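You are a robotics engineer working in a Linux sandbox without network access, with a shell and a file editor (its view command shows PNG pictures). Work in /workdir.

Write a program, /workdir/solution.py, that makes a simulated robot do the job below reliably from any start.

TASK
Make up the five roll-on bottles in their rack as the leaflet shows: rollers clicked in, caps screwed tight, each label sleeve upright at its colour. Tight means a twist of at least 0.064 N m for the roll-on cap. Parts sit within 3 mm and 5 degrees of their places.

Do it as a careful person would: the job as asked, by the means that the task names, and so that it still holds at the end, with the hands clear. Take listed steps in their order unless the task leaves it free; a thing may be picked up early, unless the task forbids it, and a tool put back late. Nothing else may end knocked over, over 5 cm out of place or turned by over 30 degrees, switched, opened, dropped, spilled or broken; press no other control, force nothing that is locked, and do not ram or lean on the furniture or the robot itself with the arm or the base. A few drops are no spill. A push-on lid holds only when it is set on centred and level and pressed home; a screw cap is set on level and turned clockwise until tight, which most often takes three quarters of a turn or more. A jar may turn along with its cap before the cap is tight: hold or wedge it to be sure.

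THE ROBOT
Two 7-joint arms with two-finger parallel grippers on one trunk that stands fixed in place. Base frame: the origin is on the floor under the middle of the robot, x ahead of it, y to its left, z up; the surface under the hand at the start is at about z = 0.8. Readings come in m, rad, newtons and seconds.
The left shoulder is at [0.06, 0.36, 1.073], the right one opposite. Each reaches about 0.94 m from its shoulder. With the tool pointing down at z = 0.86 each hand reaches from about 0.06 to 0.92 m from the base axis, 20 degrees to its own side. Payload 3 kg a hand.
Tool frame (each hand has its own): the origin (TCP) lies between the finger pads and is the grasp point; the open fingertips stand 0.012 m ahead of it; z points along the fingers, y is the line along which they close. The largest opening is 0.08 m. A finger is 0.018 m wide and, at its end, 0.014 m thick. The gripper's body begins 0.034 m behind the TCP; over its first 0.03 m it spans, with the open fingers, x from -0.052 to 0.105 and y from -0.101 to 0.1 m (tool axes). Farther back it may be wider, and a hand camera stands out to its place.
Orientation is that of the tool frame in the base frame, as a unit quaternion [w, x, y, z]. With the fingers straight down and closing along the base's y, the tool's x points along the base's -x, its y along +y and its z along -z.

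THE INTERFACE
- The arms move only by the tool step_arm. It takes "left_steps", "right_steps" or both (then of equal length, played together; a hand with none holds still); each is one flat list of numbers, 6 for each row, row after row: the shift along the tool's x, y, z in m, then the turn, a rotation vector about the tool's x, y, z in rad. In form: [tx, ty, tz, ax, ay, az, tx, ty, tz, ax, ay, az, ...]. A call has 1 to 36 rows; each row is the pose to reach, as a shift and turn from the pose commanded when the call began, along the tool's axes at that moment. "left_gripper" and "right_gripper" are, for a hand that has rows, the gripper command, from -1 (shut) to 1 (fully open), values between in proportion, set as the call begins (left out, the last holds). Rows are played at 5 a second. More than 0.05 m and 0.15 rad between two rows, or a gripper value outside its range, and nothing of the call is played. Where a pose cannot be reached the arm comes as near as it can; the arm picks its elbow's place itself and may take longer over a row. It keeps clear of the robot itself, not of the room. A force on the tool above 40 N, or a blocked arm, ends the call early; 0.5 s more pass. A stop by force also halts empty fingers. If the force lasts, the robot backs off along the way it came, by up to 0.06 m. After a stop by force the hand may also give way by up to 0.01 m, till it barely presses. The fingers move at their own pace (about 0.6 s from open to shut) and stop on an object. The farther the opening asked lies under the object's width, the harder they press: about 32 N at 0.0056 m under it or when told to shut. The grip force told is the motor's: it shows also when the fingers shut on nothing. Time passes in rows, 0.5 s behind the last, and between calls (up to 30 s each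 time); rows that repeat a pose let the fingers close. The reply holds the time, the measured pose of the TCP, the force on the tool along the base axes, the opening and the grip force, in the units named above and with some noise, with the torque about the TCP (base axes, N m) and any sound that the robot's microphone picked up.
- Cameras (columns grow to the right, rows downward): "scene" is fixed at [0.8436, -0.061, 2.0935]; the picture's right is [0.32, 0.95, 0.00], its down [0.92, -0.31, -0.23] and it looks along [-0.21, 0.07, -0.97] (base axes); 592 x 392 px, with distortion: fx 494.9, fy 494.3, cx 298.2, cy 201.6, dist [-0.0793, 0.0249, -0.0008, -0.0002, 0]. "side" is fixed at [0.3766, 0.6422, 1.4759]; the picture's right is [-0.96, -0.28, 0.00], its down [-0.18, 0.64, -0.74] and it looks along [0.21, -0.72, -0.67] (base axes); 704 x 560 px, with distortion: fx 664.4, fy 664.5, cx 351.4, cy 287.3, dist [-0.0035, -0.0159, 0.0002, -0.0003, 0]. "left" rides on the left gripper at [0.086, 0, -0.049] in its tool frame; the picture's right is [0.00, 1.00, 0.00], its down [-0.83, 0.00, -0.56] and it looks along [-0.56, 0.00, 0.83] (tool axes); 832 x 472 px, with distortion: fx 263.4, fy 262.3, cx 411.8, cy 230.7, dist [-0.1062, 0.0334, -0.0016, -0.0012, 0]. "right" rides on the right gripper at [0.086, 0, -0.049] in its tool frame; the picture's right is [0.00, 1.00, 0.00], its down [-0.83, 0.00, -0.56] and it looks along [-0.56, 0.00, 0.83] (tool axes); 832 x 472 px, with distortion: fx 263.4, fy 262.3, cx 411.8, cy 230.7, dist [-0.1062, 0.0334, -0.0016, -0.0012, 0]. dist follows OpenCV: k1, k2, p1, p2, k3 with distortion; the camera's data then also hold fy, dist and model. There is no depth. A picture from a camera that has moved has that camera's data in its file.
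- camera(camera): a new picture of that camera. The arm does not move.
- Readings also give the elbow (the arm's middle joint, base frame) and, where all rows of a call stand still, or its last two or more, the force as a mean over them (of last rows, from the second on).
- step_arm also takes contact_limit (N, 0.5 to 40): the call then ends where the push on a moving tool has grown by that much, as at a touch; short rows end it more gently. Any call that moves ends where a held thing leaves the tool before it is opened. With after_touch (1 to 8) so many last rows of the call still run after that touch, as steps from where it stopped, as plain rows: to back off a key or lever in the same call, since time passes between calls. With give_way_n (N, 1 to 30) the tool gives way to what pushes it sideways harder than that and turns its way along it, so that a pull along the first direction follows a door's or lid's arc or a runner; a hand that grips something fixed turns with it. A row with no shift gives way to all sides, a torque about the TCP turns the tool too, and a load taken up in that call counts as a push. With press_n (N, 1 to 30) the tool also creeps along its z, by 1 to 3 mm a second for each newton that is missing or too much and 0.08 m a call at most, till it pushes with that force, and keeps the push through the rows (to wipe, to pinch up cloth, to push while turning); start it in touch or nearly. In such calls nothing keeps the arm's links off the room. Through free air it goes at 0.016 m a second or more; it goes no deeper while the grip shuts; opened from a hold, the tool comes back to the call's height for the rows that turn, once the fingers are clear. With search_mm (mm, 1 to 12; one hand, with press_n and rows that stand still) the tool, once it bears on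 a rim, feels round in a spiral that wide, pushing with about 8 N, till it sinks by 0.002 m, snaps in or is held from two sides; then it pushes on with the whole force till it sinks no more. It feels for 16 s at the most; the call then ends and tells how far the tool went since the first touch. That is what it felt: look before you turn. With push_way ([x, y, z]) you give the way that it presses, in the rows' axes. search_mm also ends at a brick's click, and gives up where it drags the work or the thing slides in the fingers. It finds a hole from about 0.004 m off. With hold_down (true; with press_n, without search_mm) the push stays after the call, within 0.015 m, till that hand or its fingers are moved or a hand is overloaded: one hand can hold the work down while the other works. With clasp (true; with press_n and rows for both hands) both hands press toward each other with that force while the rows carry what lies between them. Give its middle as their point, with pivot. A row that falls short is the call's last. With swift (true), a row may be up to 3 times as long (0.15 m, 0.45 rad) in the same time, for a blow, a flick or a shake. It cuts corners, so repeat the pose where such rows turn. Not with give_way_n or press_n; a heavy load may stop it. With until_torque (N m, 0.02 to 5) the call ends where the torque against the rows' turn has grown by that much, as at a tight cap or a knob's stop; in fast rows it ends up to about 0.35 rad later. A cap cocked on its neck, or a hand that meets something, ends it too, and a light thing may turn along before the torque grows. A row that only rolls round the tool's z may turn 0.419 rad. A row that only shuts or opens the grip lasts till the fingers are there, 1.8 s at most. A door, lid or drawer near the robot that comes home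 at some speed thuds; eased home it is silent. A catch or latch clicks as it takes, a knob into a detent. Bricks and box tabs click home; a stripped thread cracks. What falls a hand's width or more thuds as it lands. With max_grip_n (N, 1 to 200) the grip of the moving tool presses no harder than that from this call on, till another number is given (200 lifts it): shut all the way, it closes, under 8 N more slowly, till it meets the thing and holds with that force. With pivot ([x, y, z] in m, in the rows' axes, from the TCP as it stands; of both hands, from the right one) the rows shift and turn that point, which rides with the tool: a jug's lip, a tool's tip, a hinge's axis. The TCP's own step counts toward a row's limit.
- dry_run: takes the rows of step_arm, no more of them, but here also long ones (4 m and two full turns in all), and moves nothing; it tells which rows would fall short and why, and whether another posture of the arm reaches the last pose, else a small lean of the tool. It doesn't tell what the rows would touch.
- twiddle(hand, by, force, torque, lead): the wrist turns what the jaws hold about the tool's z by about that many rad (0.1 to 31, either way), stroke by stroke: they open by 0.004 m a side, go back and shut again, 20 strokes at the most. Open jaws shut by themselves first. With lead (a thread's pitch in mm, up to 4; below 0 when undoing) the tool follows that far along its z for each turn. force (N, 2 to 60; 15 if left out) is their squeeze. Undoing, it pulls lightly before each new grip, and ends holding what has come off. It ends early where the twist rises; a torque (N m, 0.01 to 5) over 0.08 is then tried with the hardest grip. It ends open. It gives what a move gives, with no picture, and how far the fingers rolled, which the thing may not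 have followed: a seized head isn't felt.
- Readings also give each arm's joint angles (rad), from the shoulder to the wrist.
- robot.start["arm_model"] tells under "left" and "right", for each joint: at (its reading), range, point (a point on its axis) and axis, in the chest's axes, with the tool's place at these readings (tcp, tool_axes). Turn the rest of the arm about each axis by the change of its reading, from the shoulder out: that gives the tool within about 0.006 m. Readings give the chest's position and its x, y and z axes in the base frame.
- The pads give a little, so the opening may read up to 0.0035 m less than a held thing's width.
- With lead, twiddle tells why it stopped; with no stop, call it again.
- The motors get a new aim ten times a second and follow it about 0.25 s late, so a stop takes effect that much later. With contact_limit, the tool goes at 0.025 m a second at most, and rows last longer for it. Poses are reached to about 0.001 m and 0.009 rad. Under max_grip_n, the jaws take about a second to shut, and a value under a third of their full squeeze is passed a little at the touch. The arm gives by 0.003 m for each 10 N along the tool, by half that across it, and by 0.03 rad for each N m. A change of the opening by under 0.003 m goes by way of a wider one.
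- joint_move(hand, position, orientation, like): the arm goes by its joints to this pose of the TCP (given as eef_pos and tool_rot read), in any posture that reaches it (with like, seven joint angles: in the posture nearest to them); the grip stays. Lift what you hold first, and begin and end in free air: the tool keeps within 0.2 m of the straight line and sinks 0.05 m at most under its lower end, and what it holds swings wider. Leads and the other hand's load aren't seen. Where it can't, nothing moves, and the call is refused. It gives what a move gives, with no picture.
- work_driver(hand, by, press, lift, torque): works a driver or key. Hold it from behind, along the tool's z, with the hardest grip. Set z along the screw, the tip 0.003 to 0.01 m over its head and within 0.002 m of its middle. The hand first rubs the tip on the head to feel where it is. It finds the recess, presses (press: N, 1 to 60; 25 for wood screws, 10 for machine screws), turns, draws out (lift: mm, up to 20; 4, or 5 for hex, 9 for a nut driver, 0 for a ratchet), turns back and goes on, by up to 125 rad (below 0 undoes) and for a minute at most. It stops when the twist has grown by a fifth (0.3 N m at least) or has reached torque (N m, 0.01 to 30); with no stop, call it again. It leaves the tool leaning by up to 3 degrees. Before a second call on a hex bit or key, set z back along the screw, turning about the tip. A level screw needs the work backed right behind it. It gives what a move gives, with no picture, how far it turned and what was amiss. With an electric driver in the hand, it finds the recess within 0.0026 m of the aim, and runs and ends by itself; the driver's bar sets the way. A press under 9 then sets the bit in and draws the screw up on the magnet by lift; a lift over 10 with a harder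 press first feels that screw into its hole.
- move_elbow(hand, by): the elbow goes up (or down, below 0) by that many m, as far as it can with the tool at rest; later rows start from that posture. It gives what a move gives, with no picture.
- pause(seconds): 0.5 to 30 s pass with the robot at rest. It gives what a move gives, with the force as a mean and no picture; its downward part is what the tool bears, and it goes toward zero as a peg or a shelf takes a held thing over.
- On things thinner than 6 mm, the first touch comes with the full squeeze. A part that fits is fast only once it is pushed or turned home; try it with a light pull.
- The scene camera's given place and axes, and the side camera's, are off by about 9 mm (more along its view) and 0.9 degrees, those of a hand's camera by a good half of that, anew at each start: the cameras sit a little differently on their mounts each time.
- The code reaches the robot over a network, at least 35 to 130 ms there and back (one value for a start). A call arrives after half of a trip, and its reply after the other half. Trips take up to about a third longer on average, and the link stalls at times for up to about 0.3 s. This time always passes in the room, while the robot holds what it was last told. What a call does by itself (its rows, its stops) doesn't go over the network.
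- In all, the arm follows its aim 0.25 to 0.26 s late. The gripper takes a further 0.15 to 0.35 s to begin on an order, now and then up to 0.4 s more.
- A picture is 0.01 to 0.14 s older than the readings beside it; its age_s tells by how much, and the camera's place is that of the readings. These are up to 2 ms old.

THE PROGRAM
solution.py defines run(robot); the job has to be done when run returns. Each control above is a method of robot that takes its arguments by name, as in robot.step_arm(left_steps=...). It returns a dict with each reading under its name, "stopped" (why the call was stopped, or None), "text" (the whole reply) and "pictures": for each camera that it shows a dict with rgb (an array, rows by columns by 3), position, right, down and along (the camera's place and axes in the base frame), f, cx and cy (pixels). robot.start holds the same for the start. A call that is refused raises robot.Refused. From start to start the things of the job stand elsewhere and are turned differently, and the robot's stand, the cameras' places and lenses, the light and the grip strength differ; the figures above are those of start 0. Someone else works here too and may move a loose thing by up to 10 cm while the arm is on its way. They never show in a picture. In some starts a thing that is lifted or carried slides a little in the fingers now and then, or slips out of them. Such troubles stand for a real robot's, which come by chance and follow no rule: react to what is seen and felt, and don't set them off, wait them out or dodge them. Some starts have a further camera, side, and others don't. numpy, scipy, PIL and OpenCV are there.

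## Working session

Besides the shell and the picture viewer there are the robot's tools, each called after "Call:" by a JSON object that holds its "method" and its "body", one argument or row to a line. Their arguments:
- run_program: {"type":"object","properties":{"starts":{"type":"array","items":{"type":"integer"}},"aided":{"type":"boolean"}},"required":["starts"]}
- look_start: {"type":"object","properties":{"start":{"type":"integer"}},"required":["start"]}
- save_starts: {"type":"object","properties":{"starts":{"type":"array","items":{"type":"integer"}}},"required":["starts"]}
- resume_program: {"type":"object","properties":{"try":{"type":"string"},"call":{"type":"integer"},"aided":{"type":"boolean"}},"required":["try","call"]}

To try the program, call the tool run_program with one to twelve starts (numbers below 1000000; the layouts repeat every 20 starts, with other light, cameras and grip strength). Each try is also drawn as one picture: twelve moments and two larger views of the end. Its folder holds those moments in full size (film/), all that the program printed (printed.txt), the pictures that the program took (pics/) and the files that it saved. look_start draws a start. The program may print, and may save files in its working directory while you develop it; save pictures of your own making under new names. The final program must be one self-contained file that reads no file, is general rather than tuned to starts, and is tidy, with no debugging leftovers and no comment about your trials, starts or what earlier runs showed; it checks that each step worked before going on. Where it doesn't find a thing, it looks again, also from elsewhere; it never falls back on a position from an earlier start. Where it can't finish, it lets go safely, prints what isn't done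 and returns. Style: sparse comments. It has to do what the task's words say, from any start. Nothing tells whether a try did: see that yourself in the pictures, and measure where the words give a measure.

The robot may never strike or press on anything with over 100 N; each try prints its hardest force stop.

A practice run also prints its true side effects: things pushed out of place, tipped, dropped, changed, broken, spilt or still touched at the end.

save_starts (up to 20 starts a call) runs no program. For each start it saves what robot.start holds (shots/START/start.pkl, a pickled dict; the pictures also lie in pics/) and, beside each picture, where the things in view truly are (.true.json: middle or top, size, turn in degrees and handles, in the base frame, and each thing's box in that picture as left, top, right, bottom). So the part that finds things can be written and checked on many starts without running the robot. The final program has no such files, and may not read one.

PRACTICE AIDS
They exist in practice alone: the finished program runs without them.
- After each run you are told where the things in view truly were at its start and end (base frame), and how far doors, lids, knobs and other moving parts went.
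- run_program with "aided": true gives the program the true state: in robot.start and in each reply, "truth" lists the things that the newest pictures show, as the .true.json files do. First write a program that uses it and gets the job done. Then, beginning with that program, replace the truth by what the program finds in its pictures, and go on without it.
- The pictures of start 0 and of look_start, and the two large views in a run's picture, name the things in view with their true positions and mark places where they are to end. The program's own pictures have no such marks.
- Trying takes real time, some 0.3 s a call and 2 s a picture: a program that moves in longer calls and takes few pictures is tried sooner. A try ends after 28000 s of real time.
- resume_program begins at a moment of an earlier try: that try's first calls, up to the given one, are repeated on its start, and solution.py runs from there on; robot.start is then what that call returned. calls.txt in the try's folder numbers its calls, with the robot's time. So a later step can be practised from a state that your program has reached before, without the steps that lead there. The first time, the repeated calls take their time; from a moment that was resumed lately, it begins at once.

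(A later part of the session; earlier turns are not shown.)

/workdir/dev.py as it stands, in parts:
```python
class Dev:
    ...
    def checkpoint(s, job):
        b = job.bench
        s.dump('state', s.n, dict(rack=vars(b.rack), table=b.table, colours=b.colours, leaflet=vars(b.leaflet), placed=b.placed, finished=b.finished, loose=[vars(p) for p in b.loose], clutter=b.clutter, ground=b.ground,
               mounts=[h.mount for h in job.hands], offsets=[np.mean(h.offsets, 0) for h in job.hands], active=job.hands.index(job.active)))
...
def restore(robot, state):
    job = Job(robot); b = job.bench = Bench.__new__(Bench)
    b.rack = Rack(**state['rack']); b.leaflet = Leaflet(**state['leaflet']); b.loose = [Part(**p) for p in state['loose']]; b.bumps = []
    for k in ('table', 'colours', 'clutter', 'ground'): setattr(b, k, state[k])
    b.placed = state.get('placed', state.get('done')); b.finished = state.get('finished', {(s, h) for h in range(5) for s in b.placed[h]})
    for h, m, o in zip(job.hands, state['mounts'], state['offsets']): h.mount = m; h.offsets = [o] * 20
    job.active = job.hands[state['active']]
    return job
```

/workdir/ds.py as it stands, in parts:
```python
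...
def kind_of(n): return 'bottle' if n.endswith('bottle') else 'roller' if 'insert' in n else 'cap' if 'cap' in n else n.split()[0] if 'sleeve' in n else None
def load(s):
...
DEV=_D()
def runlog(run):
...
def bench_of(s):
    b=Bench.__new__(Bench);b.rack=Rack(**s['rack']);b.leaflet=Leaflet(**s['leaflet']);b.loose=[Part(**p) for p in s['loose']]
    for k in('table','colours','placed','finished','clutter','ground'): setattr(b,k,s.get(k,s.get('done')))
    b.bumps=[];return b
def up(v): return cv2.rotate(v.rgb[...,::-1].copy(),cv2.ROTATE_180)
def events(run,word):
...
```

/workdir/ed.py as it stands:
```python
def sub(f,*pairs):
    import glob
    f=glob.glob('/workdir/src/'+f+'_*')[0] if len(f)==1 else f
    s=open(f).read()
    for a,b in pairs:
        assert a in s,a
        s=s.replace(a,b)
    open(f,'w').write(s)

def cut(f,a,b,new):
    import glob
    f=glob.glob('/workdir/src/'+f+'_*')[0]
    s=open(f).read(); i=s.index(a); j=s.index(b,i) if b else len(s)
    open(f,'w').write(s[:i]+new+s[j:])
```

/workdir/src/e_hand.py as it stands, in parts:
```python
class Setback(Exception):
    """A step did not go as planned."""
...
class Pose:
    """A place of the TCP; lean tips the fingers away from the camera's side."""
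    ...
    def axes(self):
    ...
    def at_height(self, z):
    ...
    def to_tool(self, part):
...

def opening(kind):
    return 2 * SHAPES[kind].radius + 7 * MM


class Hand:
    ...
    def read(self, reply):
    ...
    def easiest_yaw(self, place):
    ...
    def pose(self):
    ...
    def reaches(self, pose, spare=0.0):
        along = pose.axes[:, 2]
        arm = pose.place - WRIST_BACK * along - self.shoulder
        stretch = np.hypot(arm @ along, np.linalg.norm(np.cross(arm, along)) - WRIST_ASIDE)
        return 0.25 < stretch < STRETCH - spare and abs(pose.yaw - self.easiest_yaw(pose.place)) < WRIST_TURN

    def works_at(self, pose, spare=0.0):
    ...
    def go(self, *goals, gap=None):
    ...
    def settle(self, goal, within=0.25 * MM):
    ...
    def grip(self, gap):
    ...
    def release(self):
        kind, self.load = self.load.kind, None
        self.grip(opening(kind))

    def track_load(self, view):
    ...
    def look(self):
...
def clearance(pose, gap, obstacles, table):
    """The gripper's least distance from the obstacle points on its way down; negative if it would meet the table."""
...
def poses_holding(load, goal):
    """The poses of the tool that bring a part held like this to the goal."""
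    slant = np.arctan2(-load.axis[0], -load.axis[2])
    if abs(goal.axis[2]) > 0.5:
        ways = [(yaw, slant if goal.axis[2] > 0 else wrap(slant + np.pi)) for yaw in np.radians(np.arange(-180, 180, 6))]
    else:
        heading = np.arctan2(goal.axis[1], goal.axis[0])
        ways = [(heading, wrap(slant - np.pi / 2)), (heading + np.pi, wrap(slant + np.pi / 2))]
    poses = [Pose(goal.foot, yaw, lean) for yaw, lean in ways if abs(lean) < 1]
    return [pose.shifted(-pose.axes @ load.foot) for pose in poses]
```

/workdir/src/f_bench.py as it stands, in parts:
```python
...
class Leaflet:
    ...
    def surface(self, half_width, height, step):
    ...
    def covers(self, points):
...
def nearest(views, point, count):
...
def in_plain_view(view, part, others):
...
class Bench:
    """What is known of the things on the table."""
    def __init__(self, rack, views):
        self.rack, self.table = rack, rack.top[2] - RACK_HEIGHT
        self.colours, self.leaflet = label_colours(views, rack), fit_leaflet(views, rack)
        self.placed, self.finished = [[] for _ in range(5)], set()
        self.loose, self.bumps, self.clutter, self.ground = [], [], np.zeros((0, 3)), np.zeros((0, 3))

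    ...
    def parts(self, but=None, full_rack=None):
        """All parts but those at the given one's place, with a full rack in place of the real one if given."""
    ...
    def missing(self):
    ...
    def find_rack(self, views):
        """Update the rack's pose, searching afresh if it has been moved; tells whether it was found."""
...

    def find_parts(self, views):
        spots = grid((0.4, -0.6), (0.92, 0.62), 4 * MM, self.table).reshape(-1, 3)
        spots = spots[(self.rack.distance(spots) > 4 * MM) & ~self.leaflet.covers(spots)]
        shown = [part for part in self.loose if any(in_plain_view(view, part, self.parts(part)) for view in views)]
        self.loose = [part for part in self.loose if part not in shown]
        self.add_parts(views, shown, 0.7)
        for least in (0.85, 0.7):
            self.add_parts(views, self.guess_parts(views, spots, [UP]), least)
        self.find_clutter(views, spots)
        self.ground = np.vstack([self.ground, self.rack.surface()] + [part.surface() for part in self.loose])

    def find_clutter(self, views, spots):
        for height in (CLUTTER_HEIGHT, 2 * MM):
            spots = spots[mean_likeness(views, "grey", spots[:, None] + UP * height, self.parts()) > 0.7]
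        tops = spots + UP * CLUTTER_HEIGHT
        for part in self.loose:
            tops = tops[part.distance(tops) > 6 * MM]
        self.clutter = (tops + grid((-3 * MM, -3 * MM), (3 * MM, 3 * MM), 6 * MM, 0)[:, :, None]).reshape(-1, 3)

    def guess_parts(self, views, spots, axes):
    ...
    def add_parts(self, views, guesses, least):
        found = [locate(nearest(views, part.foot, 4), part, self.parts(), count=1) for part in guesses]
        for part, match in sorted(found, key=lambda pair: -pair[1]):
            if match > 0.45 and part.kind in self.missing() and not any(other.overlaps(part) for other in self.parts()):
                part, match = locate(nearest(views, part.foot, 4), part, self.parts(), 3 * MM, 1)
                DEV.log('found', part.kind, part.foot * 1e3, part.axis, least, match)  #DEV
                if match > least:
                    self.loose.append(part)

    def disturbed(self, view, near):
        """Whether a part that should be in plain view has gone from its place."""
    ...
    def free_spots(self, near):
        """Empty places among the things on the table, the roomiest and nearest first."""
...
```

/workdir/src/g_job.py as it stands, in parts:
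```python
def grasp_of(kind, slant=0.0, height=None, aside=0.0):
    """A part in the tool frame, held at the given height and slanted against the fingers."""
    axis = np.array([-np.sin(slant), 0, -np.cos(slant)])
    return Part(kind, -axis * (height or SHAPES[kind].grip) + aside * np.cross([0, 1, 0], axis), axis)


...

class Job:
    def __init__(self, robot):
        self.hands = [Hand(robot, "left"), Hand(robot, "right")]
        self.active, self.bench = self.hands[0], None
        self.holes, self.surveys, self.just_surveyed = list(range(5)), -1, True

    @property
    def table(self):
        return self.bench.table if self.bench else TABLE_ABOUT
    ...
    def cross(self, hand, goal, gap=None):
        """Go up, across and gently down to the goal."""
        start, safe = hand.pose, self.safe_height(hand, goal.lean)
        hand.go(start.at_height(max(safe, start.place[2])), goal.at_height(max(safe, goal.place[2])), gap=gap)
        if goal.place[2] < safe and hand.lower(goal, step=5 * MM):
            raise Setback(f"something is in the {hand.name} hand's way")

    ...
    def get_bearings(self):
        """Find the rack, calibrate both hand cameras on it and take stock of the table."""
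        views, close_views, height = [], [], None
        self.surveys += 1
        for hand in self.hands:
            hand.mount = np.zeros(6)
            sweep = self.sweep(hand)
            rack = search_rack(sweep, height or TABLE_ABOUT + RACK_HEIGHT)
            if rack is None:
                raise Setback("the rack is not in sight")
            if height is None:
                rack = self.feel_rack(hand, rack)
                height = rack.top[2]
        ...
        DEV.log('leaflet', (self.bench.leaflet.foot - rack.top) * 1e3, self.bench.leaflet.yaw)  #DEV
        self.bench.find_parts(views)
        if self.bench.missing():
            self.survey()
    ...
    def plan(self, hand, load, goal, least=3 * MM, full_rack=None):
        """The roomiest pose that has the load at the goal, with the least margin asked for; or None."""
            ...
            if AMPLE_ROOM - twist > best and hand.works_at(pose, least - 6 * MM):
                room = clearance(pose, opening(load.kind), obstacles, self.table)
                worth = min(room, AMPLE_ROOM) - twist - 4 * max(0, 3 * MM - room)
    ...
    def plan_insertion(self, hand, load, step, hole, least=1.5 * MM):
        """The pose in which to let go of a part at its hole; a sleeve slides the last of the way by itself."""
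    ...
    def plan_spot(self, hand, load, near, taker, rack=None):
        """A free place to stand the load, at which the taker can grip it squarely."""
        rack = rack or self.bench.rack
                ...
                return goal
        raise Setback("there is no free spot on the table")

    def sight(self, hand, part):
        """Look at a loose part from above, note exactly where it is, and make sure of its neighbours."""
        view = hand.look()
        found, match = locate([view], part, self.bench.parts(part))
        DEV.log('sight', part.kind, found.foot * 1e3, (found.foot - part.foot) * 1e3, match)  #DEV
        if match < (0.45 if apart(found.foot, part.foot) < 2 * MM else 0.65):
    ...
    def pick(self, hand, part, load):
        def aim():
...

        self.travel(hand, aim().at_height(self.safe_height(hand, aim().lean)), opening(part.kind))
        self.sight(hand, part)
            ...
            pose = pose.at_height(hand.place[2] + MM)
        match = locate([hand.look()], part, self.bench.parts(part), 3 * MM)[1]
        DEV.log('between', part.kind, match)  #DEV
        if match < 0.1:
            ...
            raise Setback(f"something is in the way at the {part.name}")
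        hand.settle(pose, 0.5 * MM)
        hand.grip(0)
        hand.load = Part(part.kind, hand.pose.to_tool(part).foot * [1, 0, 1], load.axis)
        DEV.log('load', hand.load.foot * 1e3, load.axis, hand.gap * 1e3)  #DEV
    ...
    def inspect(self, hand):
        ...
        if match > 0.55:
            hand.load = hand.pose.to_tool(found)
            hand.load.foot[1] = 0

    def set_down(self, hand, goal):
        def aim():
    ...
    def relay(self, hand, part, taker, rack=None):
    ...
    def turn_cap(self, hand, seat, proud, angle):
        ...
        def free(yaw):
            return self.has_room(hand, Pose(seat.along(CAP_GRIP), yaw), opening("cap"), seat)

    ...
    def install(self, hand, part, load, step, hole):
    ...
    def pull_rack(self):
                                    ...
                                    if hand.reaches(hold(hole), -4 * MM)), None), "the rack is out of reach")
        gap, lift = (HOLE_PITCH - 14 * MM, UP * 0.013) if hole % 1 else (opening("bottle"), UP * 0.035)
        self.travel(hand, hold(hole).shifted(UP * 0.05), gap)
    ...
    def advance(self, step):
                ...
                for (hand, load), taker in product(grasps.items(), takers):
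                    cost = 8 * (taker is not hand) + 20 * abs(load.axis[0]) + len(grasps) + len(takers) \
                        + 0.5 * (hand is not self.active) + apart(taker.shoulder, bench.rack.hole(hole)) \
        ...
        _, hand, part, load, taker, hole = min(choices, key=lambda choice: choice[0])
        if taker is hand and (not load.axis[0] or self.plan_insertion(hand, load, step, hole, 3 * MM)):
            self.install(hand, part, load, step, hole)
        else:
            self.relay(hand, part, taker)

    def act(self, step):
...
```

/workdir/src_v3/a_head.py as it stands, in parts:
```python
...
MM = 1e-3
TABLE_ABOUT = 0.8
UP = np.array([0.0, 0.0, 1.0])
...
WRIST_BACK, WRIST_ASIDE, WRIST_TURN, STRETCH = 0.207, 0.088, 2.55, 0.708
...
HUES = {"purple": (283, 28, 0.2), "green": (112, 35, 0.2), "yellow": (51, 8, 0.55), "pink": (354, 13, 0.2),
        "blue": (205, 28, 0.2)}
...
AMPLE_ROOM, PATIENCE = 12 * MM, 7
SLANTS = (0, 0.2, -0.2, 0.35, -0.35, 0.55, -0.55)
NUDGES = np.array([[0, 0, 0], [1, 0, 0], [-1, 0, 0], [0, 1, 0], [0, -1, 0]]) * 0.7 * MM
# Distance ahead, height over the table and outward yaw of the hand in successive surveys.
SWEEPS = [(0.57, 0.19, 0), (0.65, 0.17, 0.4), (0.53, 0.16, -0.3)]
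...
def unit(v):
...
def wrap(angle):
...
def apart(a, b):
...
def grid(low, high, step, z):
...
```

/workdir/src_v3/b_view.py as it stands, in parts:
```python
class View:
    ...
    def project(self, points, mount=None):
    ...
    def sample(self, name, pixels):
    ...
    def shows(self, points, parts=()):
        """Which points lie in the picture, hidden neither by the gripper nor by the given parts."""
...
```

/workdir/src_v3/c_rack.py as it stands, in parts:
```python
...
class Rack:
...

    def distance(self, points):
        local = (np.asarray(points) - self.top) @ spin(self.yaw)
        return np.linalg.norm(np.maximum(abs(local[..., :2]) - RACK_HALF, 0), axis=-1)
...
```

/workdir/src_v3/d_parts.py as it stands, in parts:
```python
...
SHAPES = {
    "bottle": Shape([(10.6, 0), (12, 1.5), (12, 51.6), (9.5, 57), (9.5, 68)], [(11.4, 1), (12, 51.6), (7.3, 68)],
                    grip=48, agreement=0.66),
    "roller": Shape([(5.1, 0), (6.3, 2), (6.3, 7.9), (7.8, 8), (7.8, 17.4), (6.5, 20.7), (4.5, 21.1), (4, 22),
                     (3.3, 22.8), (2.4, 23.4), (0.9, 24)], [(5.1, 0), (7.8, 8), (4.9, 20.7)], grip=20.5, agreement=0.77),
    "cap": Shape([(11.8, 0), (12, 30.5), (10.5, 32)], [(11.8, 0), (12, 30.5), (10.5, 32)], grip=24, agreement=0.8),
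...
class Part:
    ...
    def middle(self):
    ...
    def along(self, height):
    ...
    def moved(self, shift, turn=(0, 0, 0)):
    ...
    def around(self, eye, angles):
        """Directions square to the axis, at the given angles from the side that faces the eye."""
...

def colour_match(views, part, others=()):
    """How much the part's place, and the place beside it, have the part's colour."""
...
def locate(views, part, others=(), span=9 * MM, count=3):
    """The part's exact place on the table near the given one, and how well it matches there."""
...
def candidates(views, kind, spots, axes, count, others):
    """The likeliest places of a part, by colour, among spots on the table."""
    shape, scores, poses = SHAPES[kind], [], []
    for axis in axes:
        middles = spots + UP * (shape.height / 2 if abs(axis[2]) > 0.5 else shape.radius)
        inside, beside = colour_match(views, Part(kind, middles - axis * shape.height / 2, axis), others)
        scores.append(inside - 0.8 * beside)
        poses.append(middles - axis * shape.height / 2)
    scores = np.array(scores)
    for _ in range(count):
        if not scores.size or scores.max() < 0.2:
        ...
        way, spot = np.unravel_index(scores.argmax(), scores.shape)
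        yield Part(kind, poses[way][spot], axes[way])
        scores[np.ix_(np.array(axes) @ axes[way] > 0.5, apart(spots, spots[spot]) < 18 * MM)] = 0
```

View /workdir/tmp/m.png

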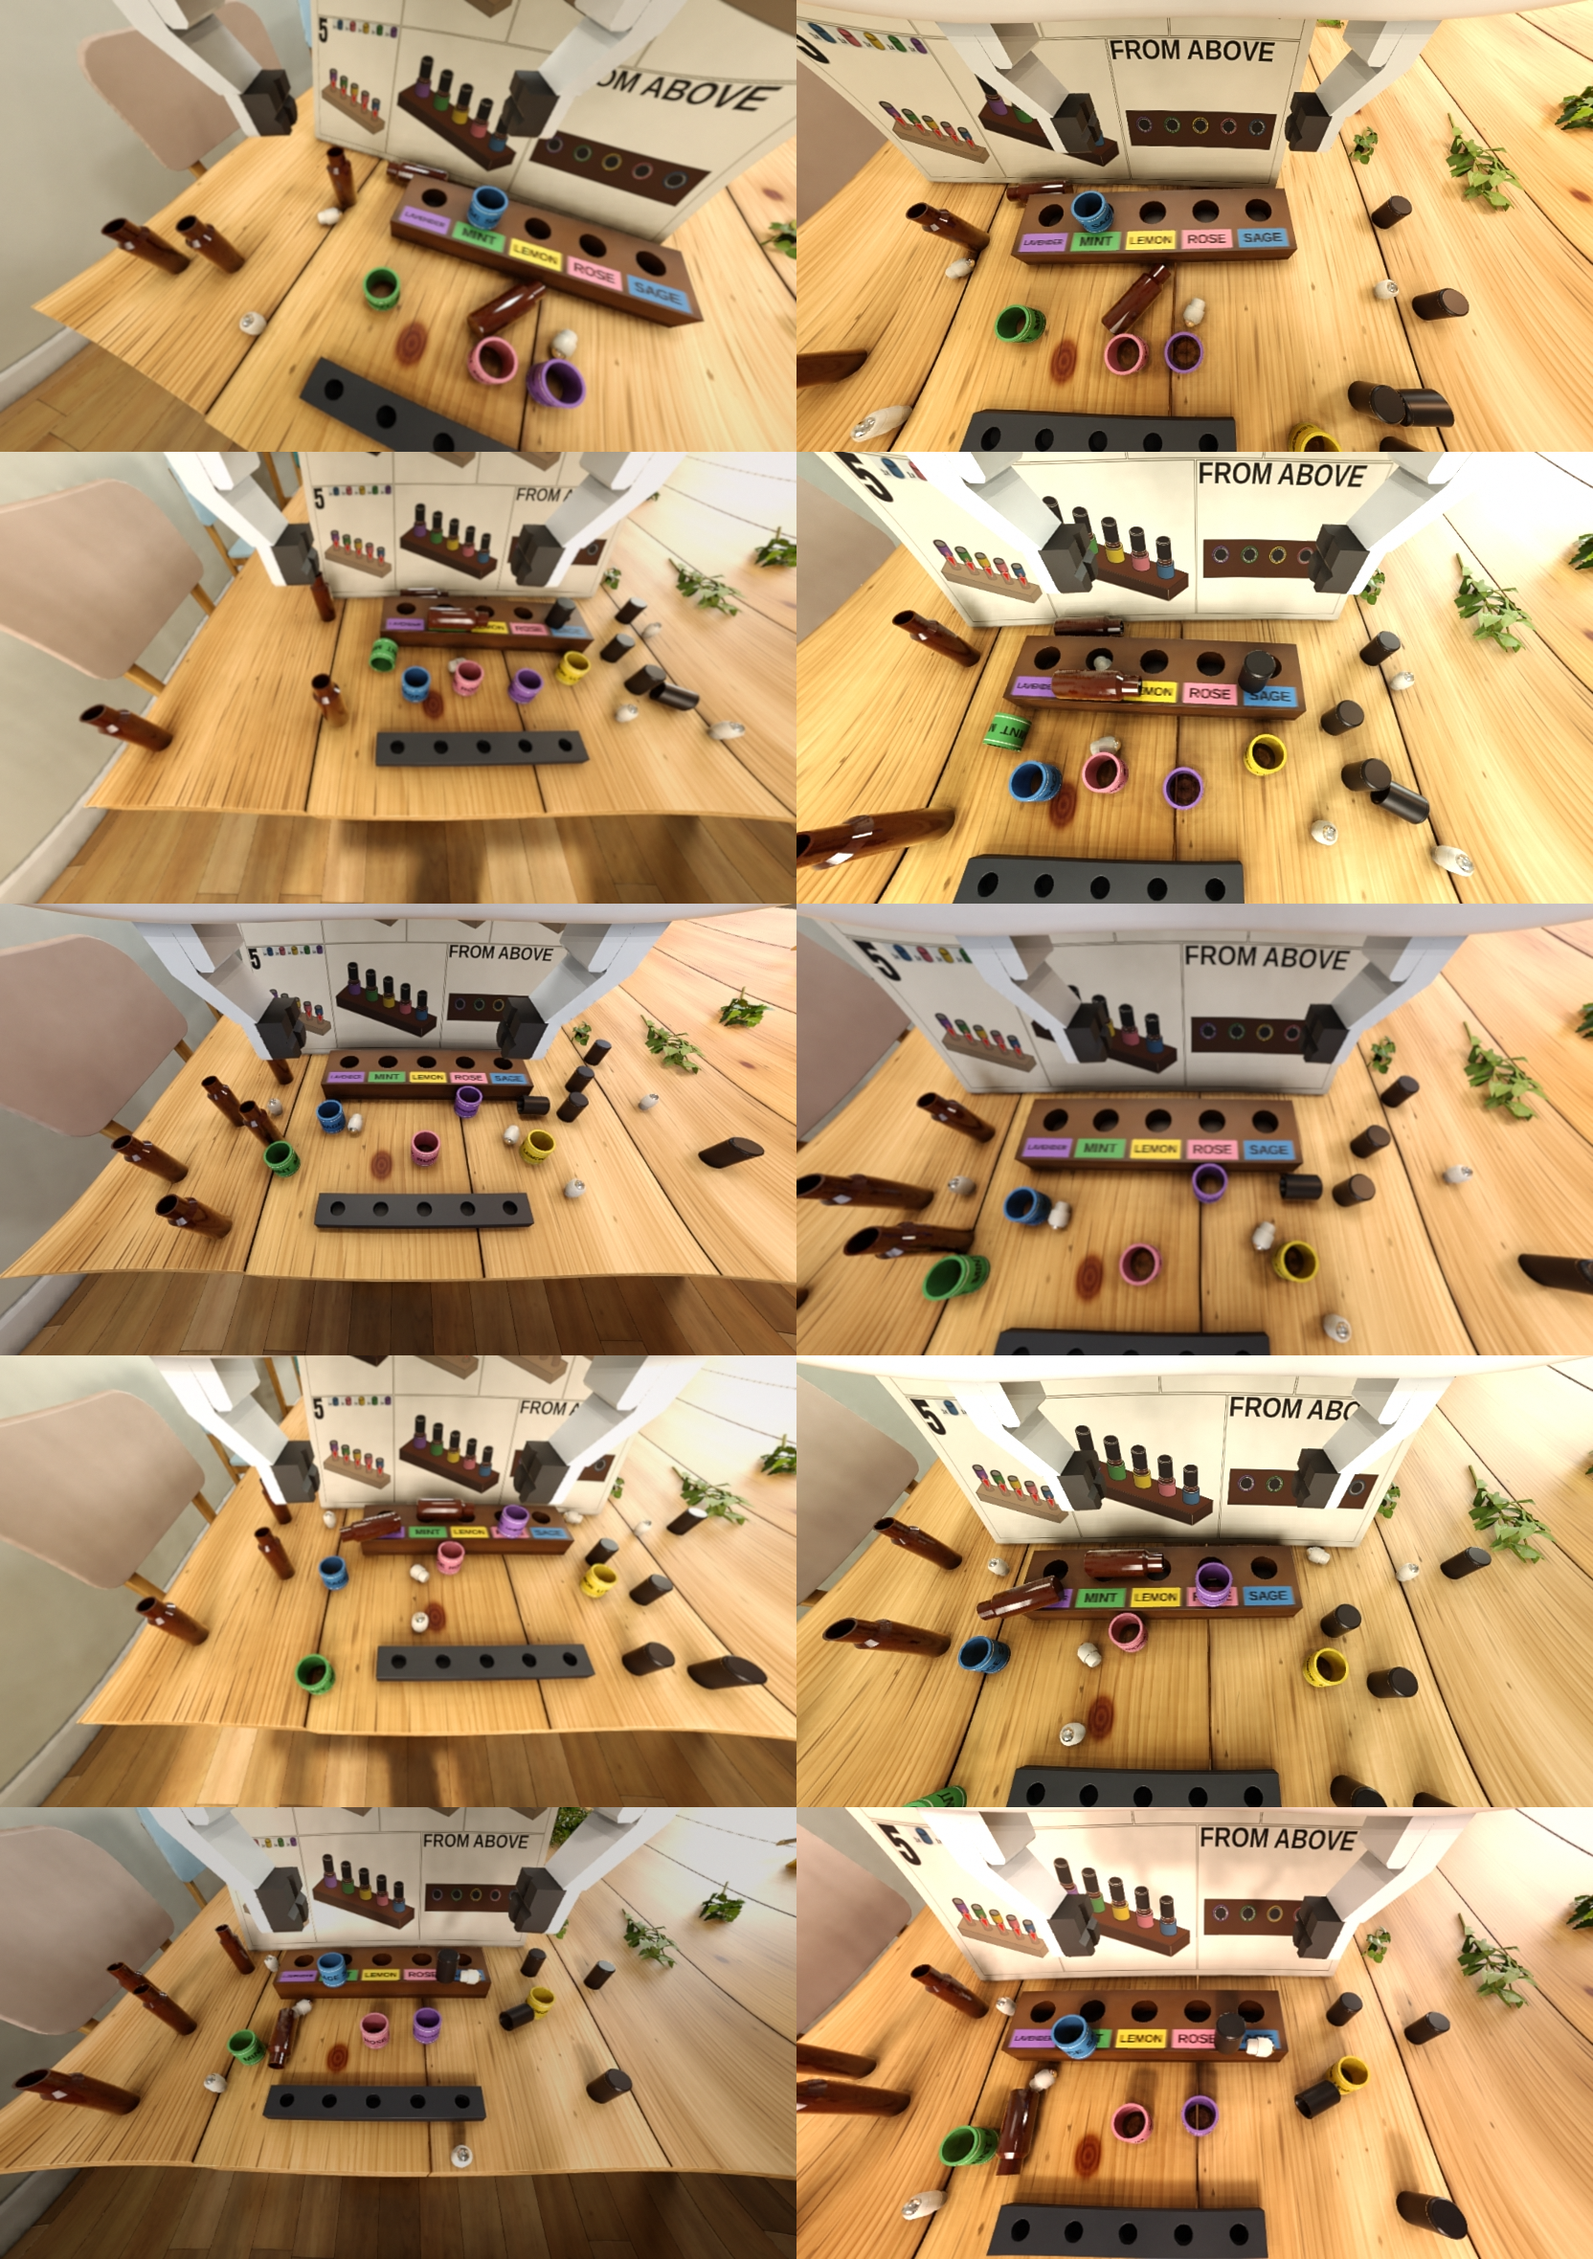

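```bash
cd /workdir && cat > tmp/a.py <<'E'
exec(open('ds.py').read())
rows=[]
for run in ('021_start21','021_start45','021_start50'):
    P,S=runlog(run);ims=[]
    for n,p,w,a in events(run,'sight'):
        if w[0] in HUES:
            v=P[p];part=Part(w[0],a[0]*MM)
            zs=np.arange(26,-.1,-.25)*MM
            pts=part.foot+zs[:,None,None]*UP+14.5*MM*part.around(v.eye,np.linspace(-1.1,1.1,128))[None]
            c=v.sample('rgb',v.project(pts));ims.append(c[...,::-1].astype(np.uint8))
    rows.append(np.hstack(ims[:10]))
top=np.vstack(rows)
ims=[]
for s in (22,45,27,39):
    P,S=runlog(f'022_start{s}');T=pickle.load(open(f'runs/022_start{s}/truth.pkl','rb'))
    for t in T:
        if t['tilt']>3 and 'cap' in t['name']:
            c=np.array(t['centre']);y=np.radians(t['yaw']);ax=np.array([np.sin(y),-np.cos(y),0])
            for v in nearest(P[-24:],c,8):
                q=v.project(c);z=160/50
                A=np.array([[-z,0,80+q[0]*z],[0,-z,80+q[1]*z]])
                im=cv2.warpAffine(v.rgb[...,::-1],A,(160,160),flags=cv2.INTER_CUBIC);ims.append((255*(im/255)**.6).astype(np.uint8))
cv2.imwrite('tmp/m.png',np.vstack([top]+[np.hstack(ims[i:i+8]) for i in range(0,len(ims),8)]))
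E
python - < tmp/a.py
```

```text
(no output)
```

View /workdir/tmp/m.png

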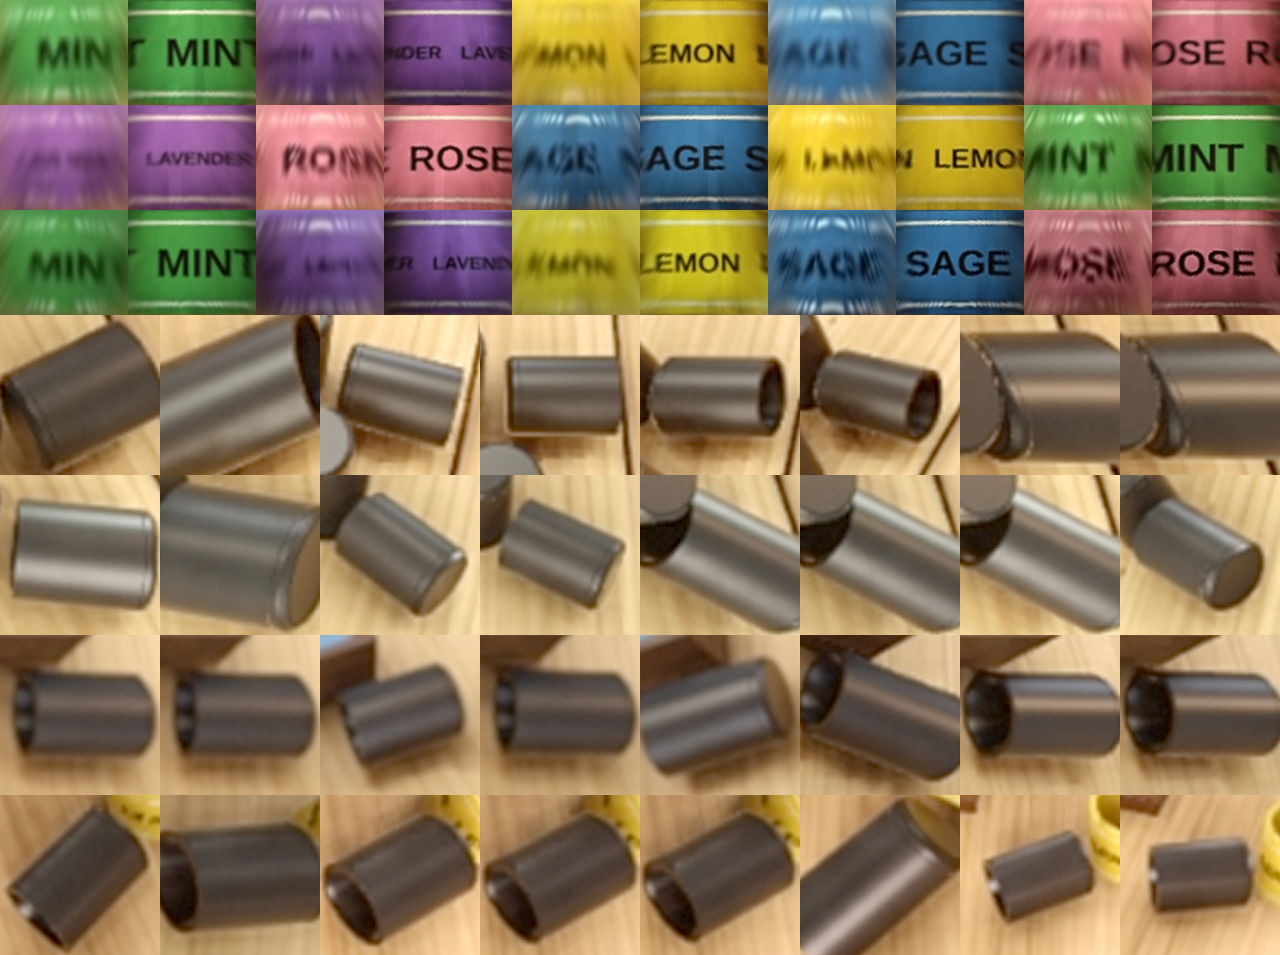

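```bash
cd /workdir && cat > tmp/a.py <<'E'
exec(open('ed.py').read())
sub('a',("""SLANTS = (0, 0.2, -0.2, 0.35, -0.35, 0.55, -0.55)
""","""SLANTS = (0, 0.2, -0.2, 0.35, -0.35, 0.55, -0.55)
HEADINGS = [np.array([np.cos(angle), np.sin(angle), 0]) for angle in np.arange(16) * np.pi / 8]
"""))
sub('d',("""    def distance(self, points):
        offset = points""","""    def reversed(self):
        return Part(self.kind, self.along(self.shape.height), -self.axis)

    def distance(self, points):
        offset = points"""),
("""def colour_match(views""","""def resting(kind, spots, axis):
    shape = SHAPES[kind]
    return Part(kind, spots if axis[2] else spots + UP * shape.radius - axis * shape.height / 2, axis)


def colour_match(views"""),
("""    shape, scores, poses = SHAPES[kind], [], []
    for axis in axes:
        middles = spots + UP * (shape.height / 2 if abs(axis[2]) > 0.5 else shape.radius)
        inside, beside = colour_match(views, Part(kind, middles - axis * shape.height / 2, axis), others)
        scores.append(inside - 0.8 * beside)
        poses.append(middles - axis * shape.height / 2)
    scores = np.array(scores)
""","""    matches = [colour_match(views, resting(kind, spots, axis), others) for axis in axes]
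    scores = np.array([inside - 0.8 * beside for inside, beside in matches])
"""),("yield Part(kind, poses[way][spot], axes[way])","yield resting(kind, spots[spot], axes[way])"),
("""< 18 * MM)] = 0

""","""< 18 * MM)] = 0


def lettering(view, sleeve):
    \"\"\"The print on the third of a sleeve that faces the camera, which holds its word once.\"\"\"
    radial = sleeve.around(view.eye, np.arange(-32, 32) * np.pi / 96)
    points = sleeve.along(np.linspace(7, 19, 25)[:, None, None] * MM) + sleeve.shape.radius * radial
    shade = view.sample("rgb", view.project(points)).mean(-1) + 1
    shade /= shade[[0, 1, -2, -1]].mean(0)
    shade -= shade.mean(1, keepdims=True)
    return shade / (np.linalg.norm(shade) + 1e-9)


def resemblance(print_a, print_b):
    return max((print_a * np.roll(print_b, shift, (0, 1))).sum() for shift in product(range(-3, 4), range(64)))


def closedness(view, cap, others):
    \"\"\"Above zero if the cap's top shows an even face, below zero if it shows a hollow.\"\"\"
    top = cap.along(cap.shape.height)
    face = top + np.vstack([r * MM * cap.around(view.eye, np.arange(12) * np.pi / 6) for r in (4, 7, 9)])
    facing = unit(view.eye - top) @ cap.axis
    dim, bright = np.percentile(view.sample("rgb", view.project(face)).mean(-1), (10, 80)) + 5
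    return (dim / bright - 0.75) * max(0, facing - 0.3) * view.shows(face, others).all()

"""))
sub('e',("""def opening(kind):
    return 2 * SHAPES[kind].radius + 7 * MM
""","""def opening(load):
    return (load.shape.height if abs(load.axis[1]) > 0.9 else 2 * load.shape.radius) + 7 * MM
"""),
("""        stretch = np.hypot(arm @ along, np.linalg.norm(np.cross(arm, along)) - WRIST_ASIDE)
        return 0.25 < stretch < STRETCH - spare and abs(pose.yaw - self.easiest_yaw(pose.place)) < WRIST_TURN
""","""        arm -= WRIST_ASIDE * unit(arm - (arm @ along) * along)
        return 0.25 < np.linalg.norm(arm) < STRETCH - spare and (self.shoulder + arm)[2] > TABLE_ABOUT + 0.125 \\
            and abs(pose.yaw - self.easiest_yaw(pose.place)) < WRIST_TURN
"""),
("""        kind, self.load = self.load.kind, None
        self.grip(opening(kind))
""","""        gap, self.load = opening(self.load), None
        self.grip(gap)
"""),
("""    if abs(goal.axis[2]) > 0.5:
        ways = [(yaw, slant if goal.axis[2] > 0 else wrap(slant + np.pi)) for yaw in np.radians(np.arange(-180, 180, 6))]
    else:
        heading = np.arctan2(goal.axis[1], goal.axis[0])
""","""    if goal.standing:
        ways = [(yaw, slant) for yaw in np.radians(np.arange(-180, 180, 6)) if abs(load.axis[1]) < 0.9]
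    elif abs(load.axis[1]) > 0.9:
        ways = [(heading - load.axis[1] * np.pi / 2, 0)]
    else:
"""),("    slant = np.arctan2(-load.axis[0], -load.axis[2])\n","    slant, heading = np.arctan2(-load.axis[0], -load.axis[2]), np.arctan2(goal.axis[1], goal.axis[0])\n"))
sub('f',("""        self.placed, self.finished = [[] for _ in range(5)], set()
""","""        self.placed, self.finished, self.prints = [[] for _ in range(5)], set(), {}
"""))
cut('f','    def find_parts(self, views):','    def find_clutter',"""    def find_parts(self, views, fallen_too):
        spots = grid((0.4, -0.6), (0.92, 0.62), 4 * MM, self.table).reshape(-1, 3)
        spots = spots[(self.rack.distance(spots) > 4 * MM) & ~self.leaflet.covers(spots)]
        shown = [part for part in self.loose if any(in_plain_view(view, part, self.parts(part)) for view in views)]
        self.loose = [part for part in self.loose if part not in shown]
        self.add_parts(views, shown, 0.7)
        rests = np.vstack([spots, self.rack.surface(), self.clutter[::3]]) if fallen_too else spots
        for least in (0.85, 0.7):
            guesses = [part for axes in [[UP], HEADINGS][:1 + fallen_too] for part in self.guess_parts(views, rests, axes)]
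            self.add_parts(views, guesses, least)
        self.find_clutter(views, spots)
        self.ground = np.vstack([self.ground, self.rack.surface()] + [part.surface() for part in self.loose])

""")
sub('f',("""                    self.loose.append(part)

""","""                    ways = [part] if part.standing else [part, part.reversed()]
                    self.loose.append(max(ways, key=lambda way: self.right_way_round(views, way)))

    def right_way_round(self, views, part):
        \"\"\"Evidence for this being the way that a part lies whose outline does not tell its ends apart.\"\"\"
        if part.kind == "cap":
            return sum(closedness(view, part, self.parts()) for view in views)
        if part.kind in self.prints:
            views = nearest([view for view in views if in_plain_view(view, part, self.parts())], part.middle, 3)
            return sum(resemblance(lettering(view, part), self.prints[part.kind]) for view in views)
        return 0

"""))
cut('g','def grasp_of(','class Job:','''def grasp_of(kind, slant=0.0, height=None, contact=(0, 0, 0)):
    """A part in the tool frame, slanted against the fingers, with the given height of it at the contact point."""
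    axis = np.array([-np.sin(slant), 0, -np.cos(slant)])
    return Part(kind, np.array(contact) * MM - axis * (height or SHAPES[kind].grip), axis)


def grasps_for(part):
    """The ways to hold a part, best first. Only the first one for a lying part can stand it up again."""
    kind, shape = part.kind, part.shape
    if part.standing:
        return [grasp_of(kind, slant) for slant in SLANTS] + [grasp_of(kind, 0, shape.grip + 6 * MM)]
    across = [grasp_of(kind, side * np.pi / 2 + slant, 0.53 * shape.height, (0, 0, 8))
              for slant in (0, 0.35, -0.35) for side in (1, -1)]
    by_ends = [Part(kind, np.array([0, -side * shape.height / 2, 8 * MM]), np.array([0.0, side, 0])) for side in (1, -1)]
    return [grasp_of(kind, 0.63, 0.72 * shape.height, (-5.5, 0, 8.2))] + across + by_ends


''')
sub('g',("self.bench.find_parts(views)\n        if self.bench.missing","self.bench.find_parts(views, fallen_too=False)\n        if self.bench.missing"),
("self.bench.find_parts(views)\n","self.bench.find_parts(views, fallen_too=True)\n"),
("""        hand.go(start.at_height(max(safe, start.place[2])), goal.at_height(max(safe, goal.place[2])), gap=gap)
""","""        ends = [pose.at_height(max(safe, pose.place[2])) for pose in (start, goal)]
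        straightened = [Pose(end.place, end.yaw) for end in ends if abs(end.lean) > 0.4]
        hand.go(ends[0], *straightened, ends[1], gap=gap)
"""),
("clearance(pose, opening(load.kind)","clearance(pose, opening(load)"),
("aim().lean)), opening(part.kind))","aim().lean)), opening(load))"),
("        match = locate([hand.look()], part, self.bench.parts(part), 3 * MM)[1]\n","        view = hand.look()\n        match = locate([view], part, self.bench.parts(part), 3 * MM)[1]\n"),
("""        hand.settle(pose, 0.5 * MM)
""","""        if part.kind in HUES and part.standing:
            self.bench.prints.setdefault(part.kind, lettering(view, part))
        hand.settle(pose, 0.5 * MM)
"""),
("hand.load = Part(part.kind, hand.pose.to_tool(part).foot * [1, 0, 1], load.axis)","hand.load = load.moved((hand.pose.to_tool(part).middle - load.middle) * [1, 0, 1])"),
("""            hand.load = hand.pose.to_tool(found)
            hand.load.foot[1] = 0
""","""            hand.load = hand.pose.to_tool(found)
            hand.load.foot[1] -= hand.load.middle[1]
"""),
("8 * (taker is not hand) + 20 * abs(load.axis[0])","8 * (taker is not hand) + 20 * apart(load.axis, UP)"),
("""        if taker is hand and (not load.axis[0] or self.plan_insertion(hand, load, step, hole, 3 * MM)):
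            self.install(hand, part, load, step, hole)
        else:
            self.relay(hand, part, taker)
""","""        if taker is hand and (load.axis[2] == -1 or self.plan_insertion(hand, load, step, hole, 3 * MM)):
            self.install(hand, part, load, step, hole)
        else:
            self.relay(hand, part, taker if part.standing else hand)
"""))
cut('g','''        """A free place to stand the load''','''        raise Setback("there is no free spot''','''        """A free place to stand the load, or else to lay it, at which the taker can grip it in the best way."""
        rack, obstacles = rack or self.bench.rack, self.bench.obstacles(Part(load.kind, near))
        for spot, axis in product(self.bench.free_spots(near), [UP] if load.axis[2] < -0.7 else HEADINGS):
            goal = resting(load.kind, spot, axis)
            if rack.distance(spot) > 0.04 and taker.reaches(Pose(goal.middle), 0.01) \\
                    and goal.distance(obstacles).min() > 5 * MM and self.plan(hand, load, goal, 5 * MM) \\
                    and self.plan(taker, grasps_for(goal)[0], goal, 5 * MM, rack):
                return goal
''')
s=open('src/g_job.py').read().replace('opening("cap")','opening(seat)').replace('opening("bottle")','opening(grasp_of("bottle"))');open('src/g_job.py','w').write(s)
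s=open('ds.py').read().replace("b.bumps=[];","b.bumps=[];b.prints=s.get('prints',{});");open('ds.py','w').write(s)
s=open('dev.py').read().replace("; b.bumps = []","; b.bumps = []; b.prints = state.get('prints', {})").replace("ground=b.ground,","ground=b.ground, prints=b.prints,");open('dev.py','w').write(s)
E
python - < tmp/a.py; cat > t_fallen.py <<'E'
exec(open('ds.py').read())
DEV.quiet=True
def truth_parts(T):
    out=[]
    for t in T:
        k=kind_of(t['name'])
        if k:
            y=np.radians(t['yaw']);out.append((k,np.array(t['centre']),t['tilt'],y))
    return out
for s in (22,45,27,28,39):
    run=f'022_start{s}';P,S=runlog(run);T=truth_parts(pickle.load(open(f'runs/{run}/truth.pkl','rb')))
    prints={w[0]:lettering(P[p+1],Part(w[0],a[0]*MM)) for n,p,w,a in events(run,'sight') if w[0] in HUES}
    for k in range(3):
        b=bench_of(S[-1][1]);b.prints=prints;V=P[len(P)-24+8*k:][:8];t0=time.time()
        ok=b.find_rack(V);got=[]
        DEV.log=lambda *a: got.append(a)
        b.find_parts(V,True)
        print(s,k,ok,'missing',b.missing(),'%.0fs'%(time.time()-t0))
        for p in b.loose:
            if not p.standing or p.foot[2]>b.table+MM:
                t=min([t for t in T if t[0]==p.kind],key=lambda t:np.linalg.norm(t[1]-p.middle))
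                m=[g[-1] for g in got if g[0]=='found' and g[1]==p.kind and np.linalg.norm(Part(p.kind,g[2]*MM,g[3]).middle-p.middle)<1e-4][-1]
                print('    ',p.kind,(p.middle*1e3).round(),'err',((p.middle-t[1])*1e3).round(),'head %.0f'%np.degrees(np.arctan2(p.axis[1],p.axis[0])),t[2],'m %.2f'%m,'ev %.2f %.2f'%tuple(Bench.right_way_round(type('B',(),dict(parts=lambda s_:b.parts(p),prints=prints))(),V,q) for q in (p,p.reversed())) if p.kind not in('bottle','roller') and not p.standing else '')
        for t in T:
            for p in b.loose:
                if p.standing and t[2]>3 and p.kind==t[0] and apart(p.middle,t[1])<.015: print('     WRONG standing',p.kind,p.foot)
        for v in V: v.maps={}
E
timeout 570 python - < t_fallen.py
```

```text
(no output)
```

```bash
cd /workdir && cat > tmp/a.py <<'E'
exec(open('ds.py').read())
import cProfile,pstats
run='022_start27';P,S=runlog(run);b=bench_of(S[-1][1]);V=P[-8:]
cProfile.run('b.find_parts(V,True)','tmp/prof')
pstats.Stats('tmp/prof').sort_stats('cumtime').print_stats(18)
E
timeout 500 python -u - < tmp/a.py | cut -c1-150
```

```text
found green [609.32 195.6  800.2 ] [0. 0. 1.] 0.7 1.07
found cap [ 728.24 -167.32  800.2 ] [0. 0. 1.] 0.7 1.02
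found roller [ 577.02 -102.11  800.2 ] [0. 0. 1.] 0.7 1.0
found cap [ 679.73 -136.78  800.2 ] [0. 0. 1.] 0.7 1.0
found roller [683.48 226.74 800.2 ] [0. 0. 1.] 0.7 0.96
found cap [ 789.95 -223.12  800.2 ] [0. 0. 1.] 0.7 0.94
found roller [ 695.71 -253.25  800.2 ] [0. 0. 1.] 0.7 0.95
found yellow [624.3  -75.23 800.2 ] [0. 0. 1.] 0.7 0.91
found bottle [540.02 246.23 800.2 ] [0. 0. 1.] 0.7 0.89
found bottle [595.83 320.68 800.2 ] [0. 0. 1.] 0.7 0.88
found bottle [671.77 272.95 800.2 ] [0. 0. 1.] 0.7 0.81
found blue [665.72 152.24 800.2 ] [0. 0. 1.] 0.85 1.16
found cap [ 615.37 -289.31  800.2 ] [0. 0. 1.] 0.85 1.06
found pink [622.87  46.15 800.2 ] [0. 0. 1.] 0.85 1.03
found purple [688.4   -8.34 800.2 ] [0. 0. 1.] 0.85 0.97
found roller [653.68 -59.82 808.  ] [-0.85  0.53  0.  ] 0.85 0.98
found bottle [743.61 234.37 800.2 ] [0. 0. 1.] 0.85 0.84
found bottle [635.16 216.2  800.2 ] [0. 0. 1.] 0.85 0.78
found roller [657.87 124.49 800.2 ] [0. 0. 1.] 0.85 0.61
found roller [670.8  122.83 808.  ] [-0.99  0.14  0.  ] 0.85 0.87
found bottle [706.15  60.73 812.2 ] [-0.01  1.    0.  ] 0.85 0.54
found bottle [707.09  64.75 812.2 ] [-0.07  1.    0.  ] 0.85 0.54
found bottle [706.1   99.27 812.2 ] [-0.01 -1.    0.  ] 0.85 0.54
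found bottle [708.08 172.76 812.2 ] [-0.01 -1.    0.  ] 0.85 0.52
found bottle [705.55 118.24 812.2 ] [-0.01 -1.    0.  ] 0.85 0.49
found cap [545.44 114.05 825.2 ] [ 0.01 -1.    0.  ] 0.85 0.46
found cap [545.86 -26.71 825.2 ] [0.02 1.   0.  ] 0.85 0.47
found cap [545.37  50.91 825.2 ] [0.01 1.   0.  ] 0.85 0.46
found bottle [707.51 151.27 812.2 ] [-0.04 -1.    0.  ] 0.85 0.49
found cap [545.92  13.87 825.2 ] [0. 1. 0.] 0.85 0.43
found bottle [743.61 234.37 800.2 ] [0. 0. 1.] 0.7 0.84
found bottle [635.16 216.2  800.2 ] [0. 0. 1.] 0.7 0.78
found cap [545.86 -26.71 825.2 ] [0.02 1.   0.  ] 0.7 0.47
found cap [545.37  50.91 825.2 ] [0.01 1.   0.  ] 0.7 0.46
found cap [545.92  13.87 825.2 ] [0. 1. 0.] 0.7 0.43
Tue Dec 22 19:12:59 2026    tmp/prof

         13288827 function calls (13284303 primitive calls) in 86.223 seconds

   Ordered by: cumulative time
   List reduced from 470 to 18 due to restriction <18>

   ncalls  tottime  percall  cumtime  percall filename:lineno(function)
        1    0.000    0.000   86.223   86.223 {built-in method builtins.exec}
        1    0.000    0.000   86.223   86.223 <string>:1(<module>)
        1    0.001    0.001   86.223   86.223 <string>:890(find_parts)
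      110    0.014    0.000   69.656    0.633 <string>:911(guess_parts)
     8840    0.310    0.000   66.749    0.008 <string>:146(shows)
      582    0.121    0.000   64.868    0.111 <string>:464(colour_match)
      122    0.011    0.000   61.741    0.506 <string>:549(candidates)
    81400   22.755    0.000   61.217    0.001 <string>:415(hides)
    96106    5.527    0.000   27.599    0.000 <string>:48(unit)
   567708   23.769    0.000   23.769    0.000 {method 'reduce' of 'numpy.ufunc' objects}
        3    0.001    0.000   16.165    5.388 <string>:919(add_parts)
      152    0.002    0.000   15.992    0.105 <string>:529(locate)
      152    0.005    0.000   15.976    0.105 <string>:518(best_fit)
    89330    8.671    0.000   10.077    0.000 <string>:104(project)
      152    0.015    0.000    8.900    0.059 <string>:498(fit_part)
    81912    3.929    0.000    8.598    0.000 <string>:406(distance)
       18    0.023    0.001    8.271    0.460 <string>:248(mean_likeness)
```

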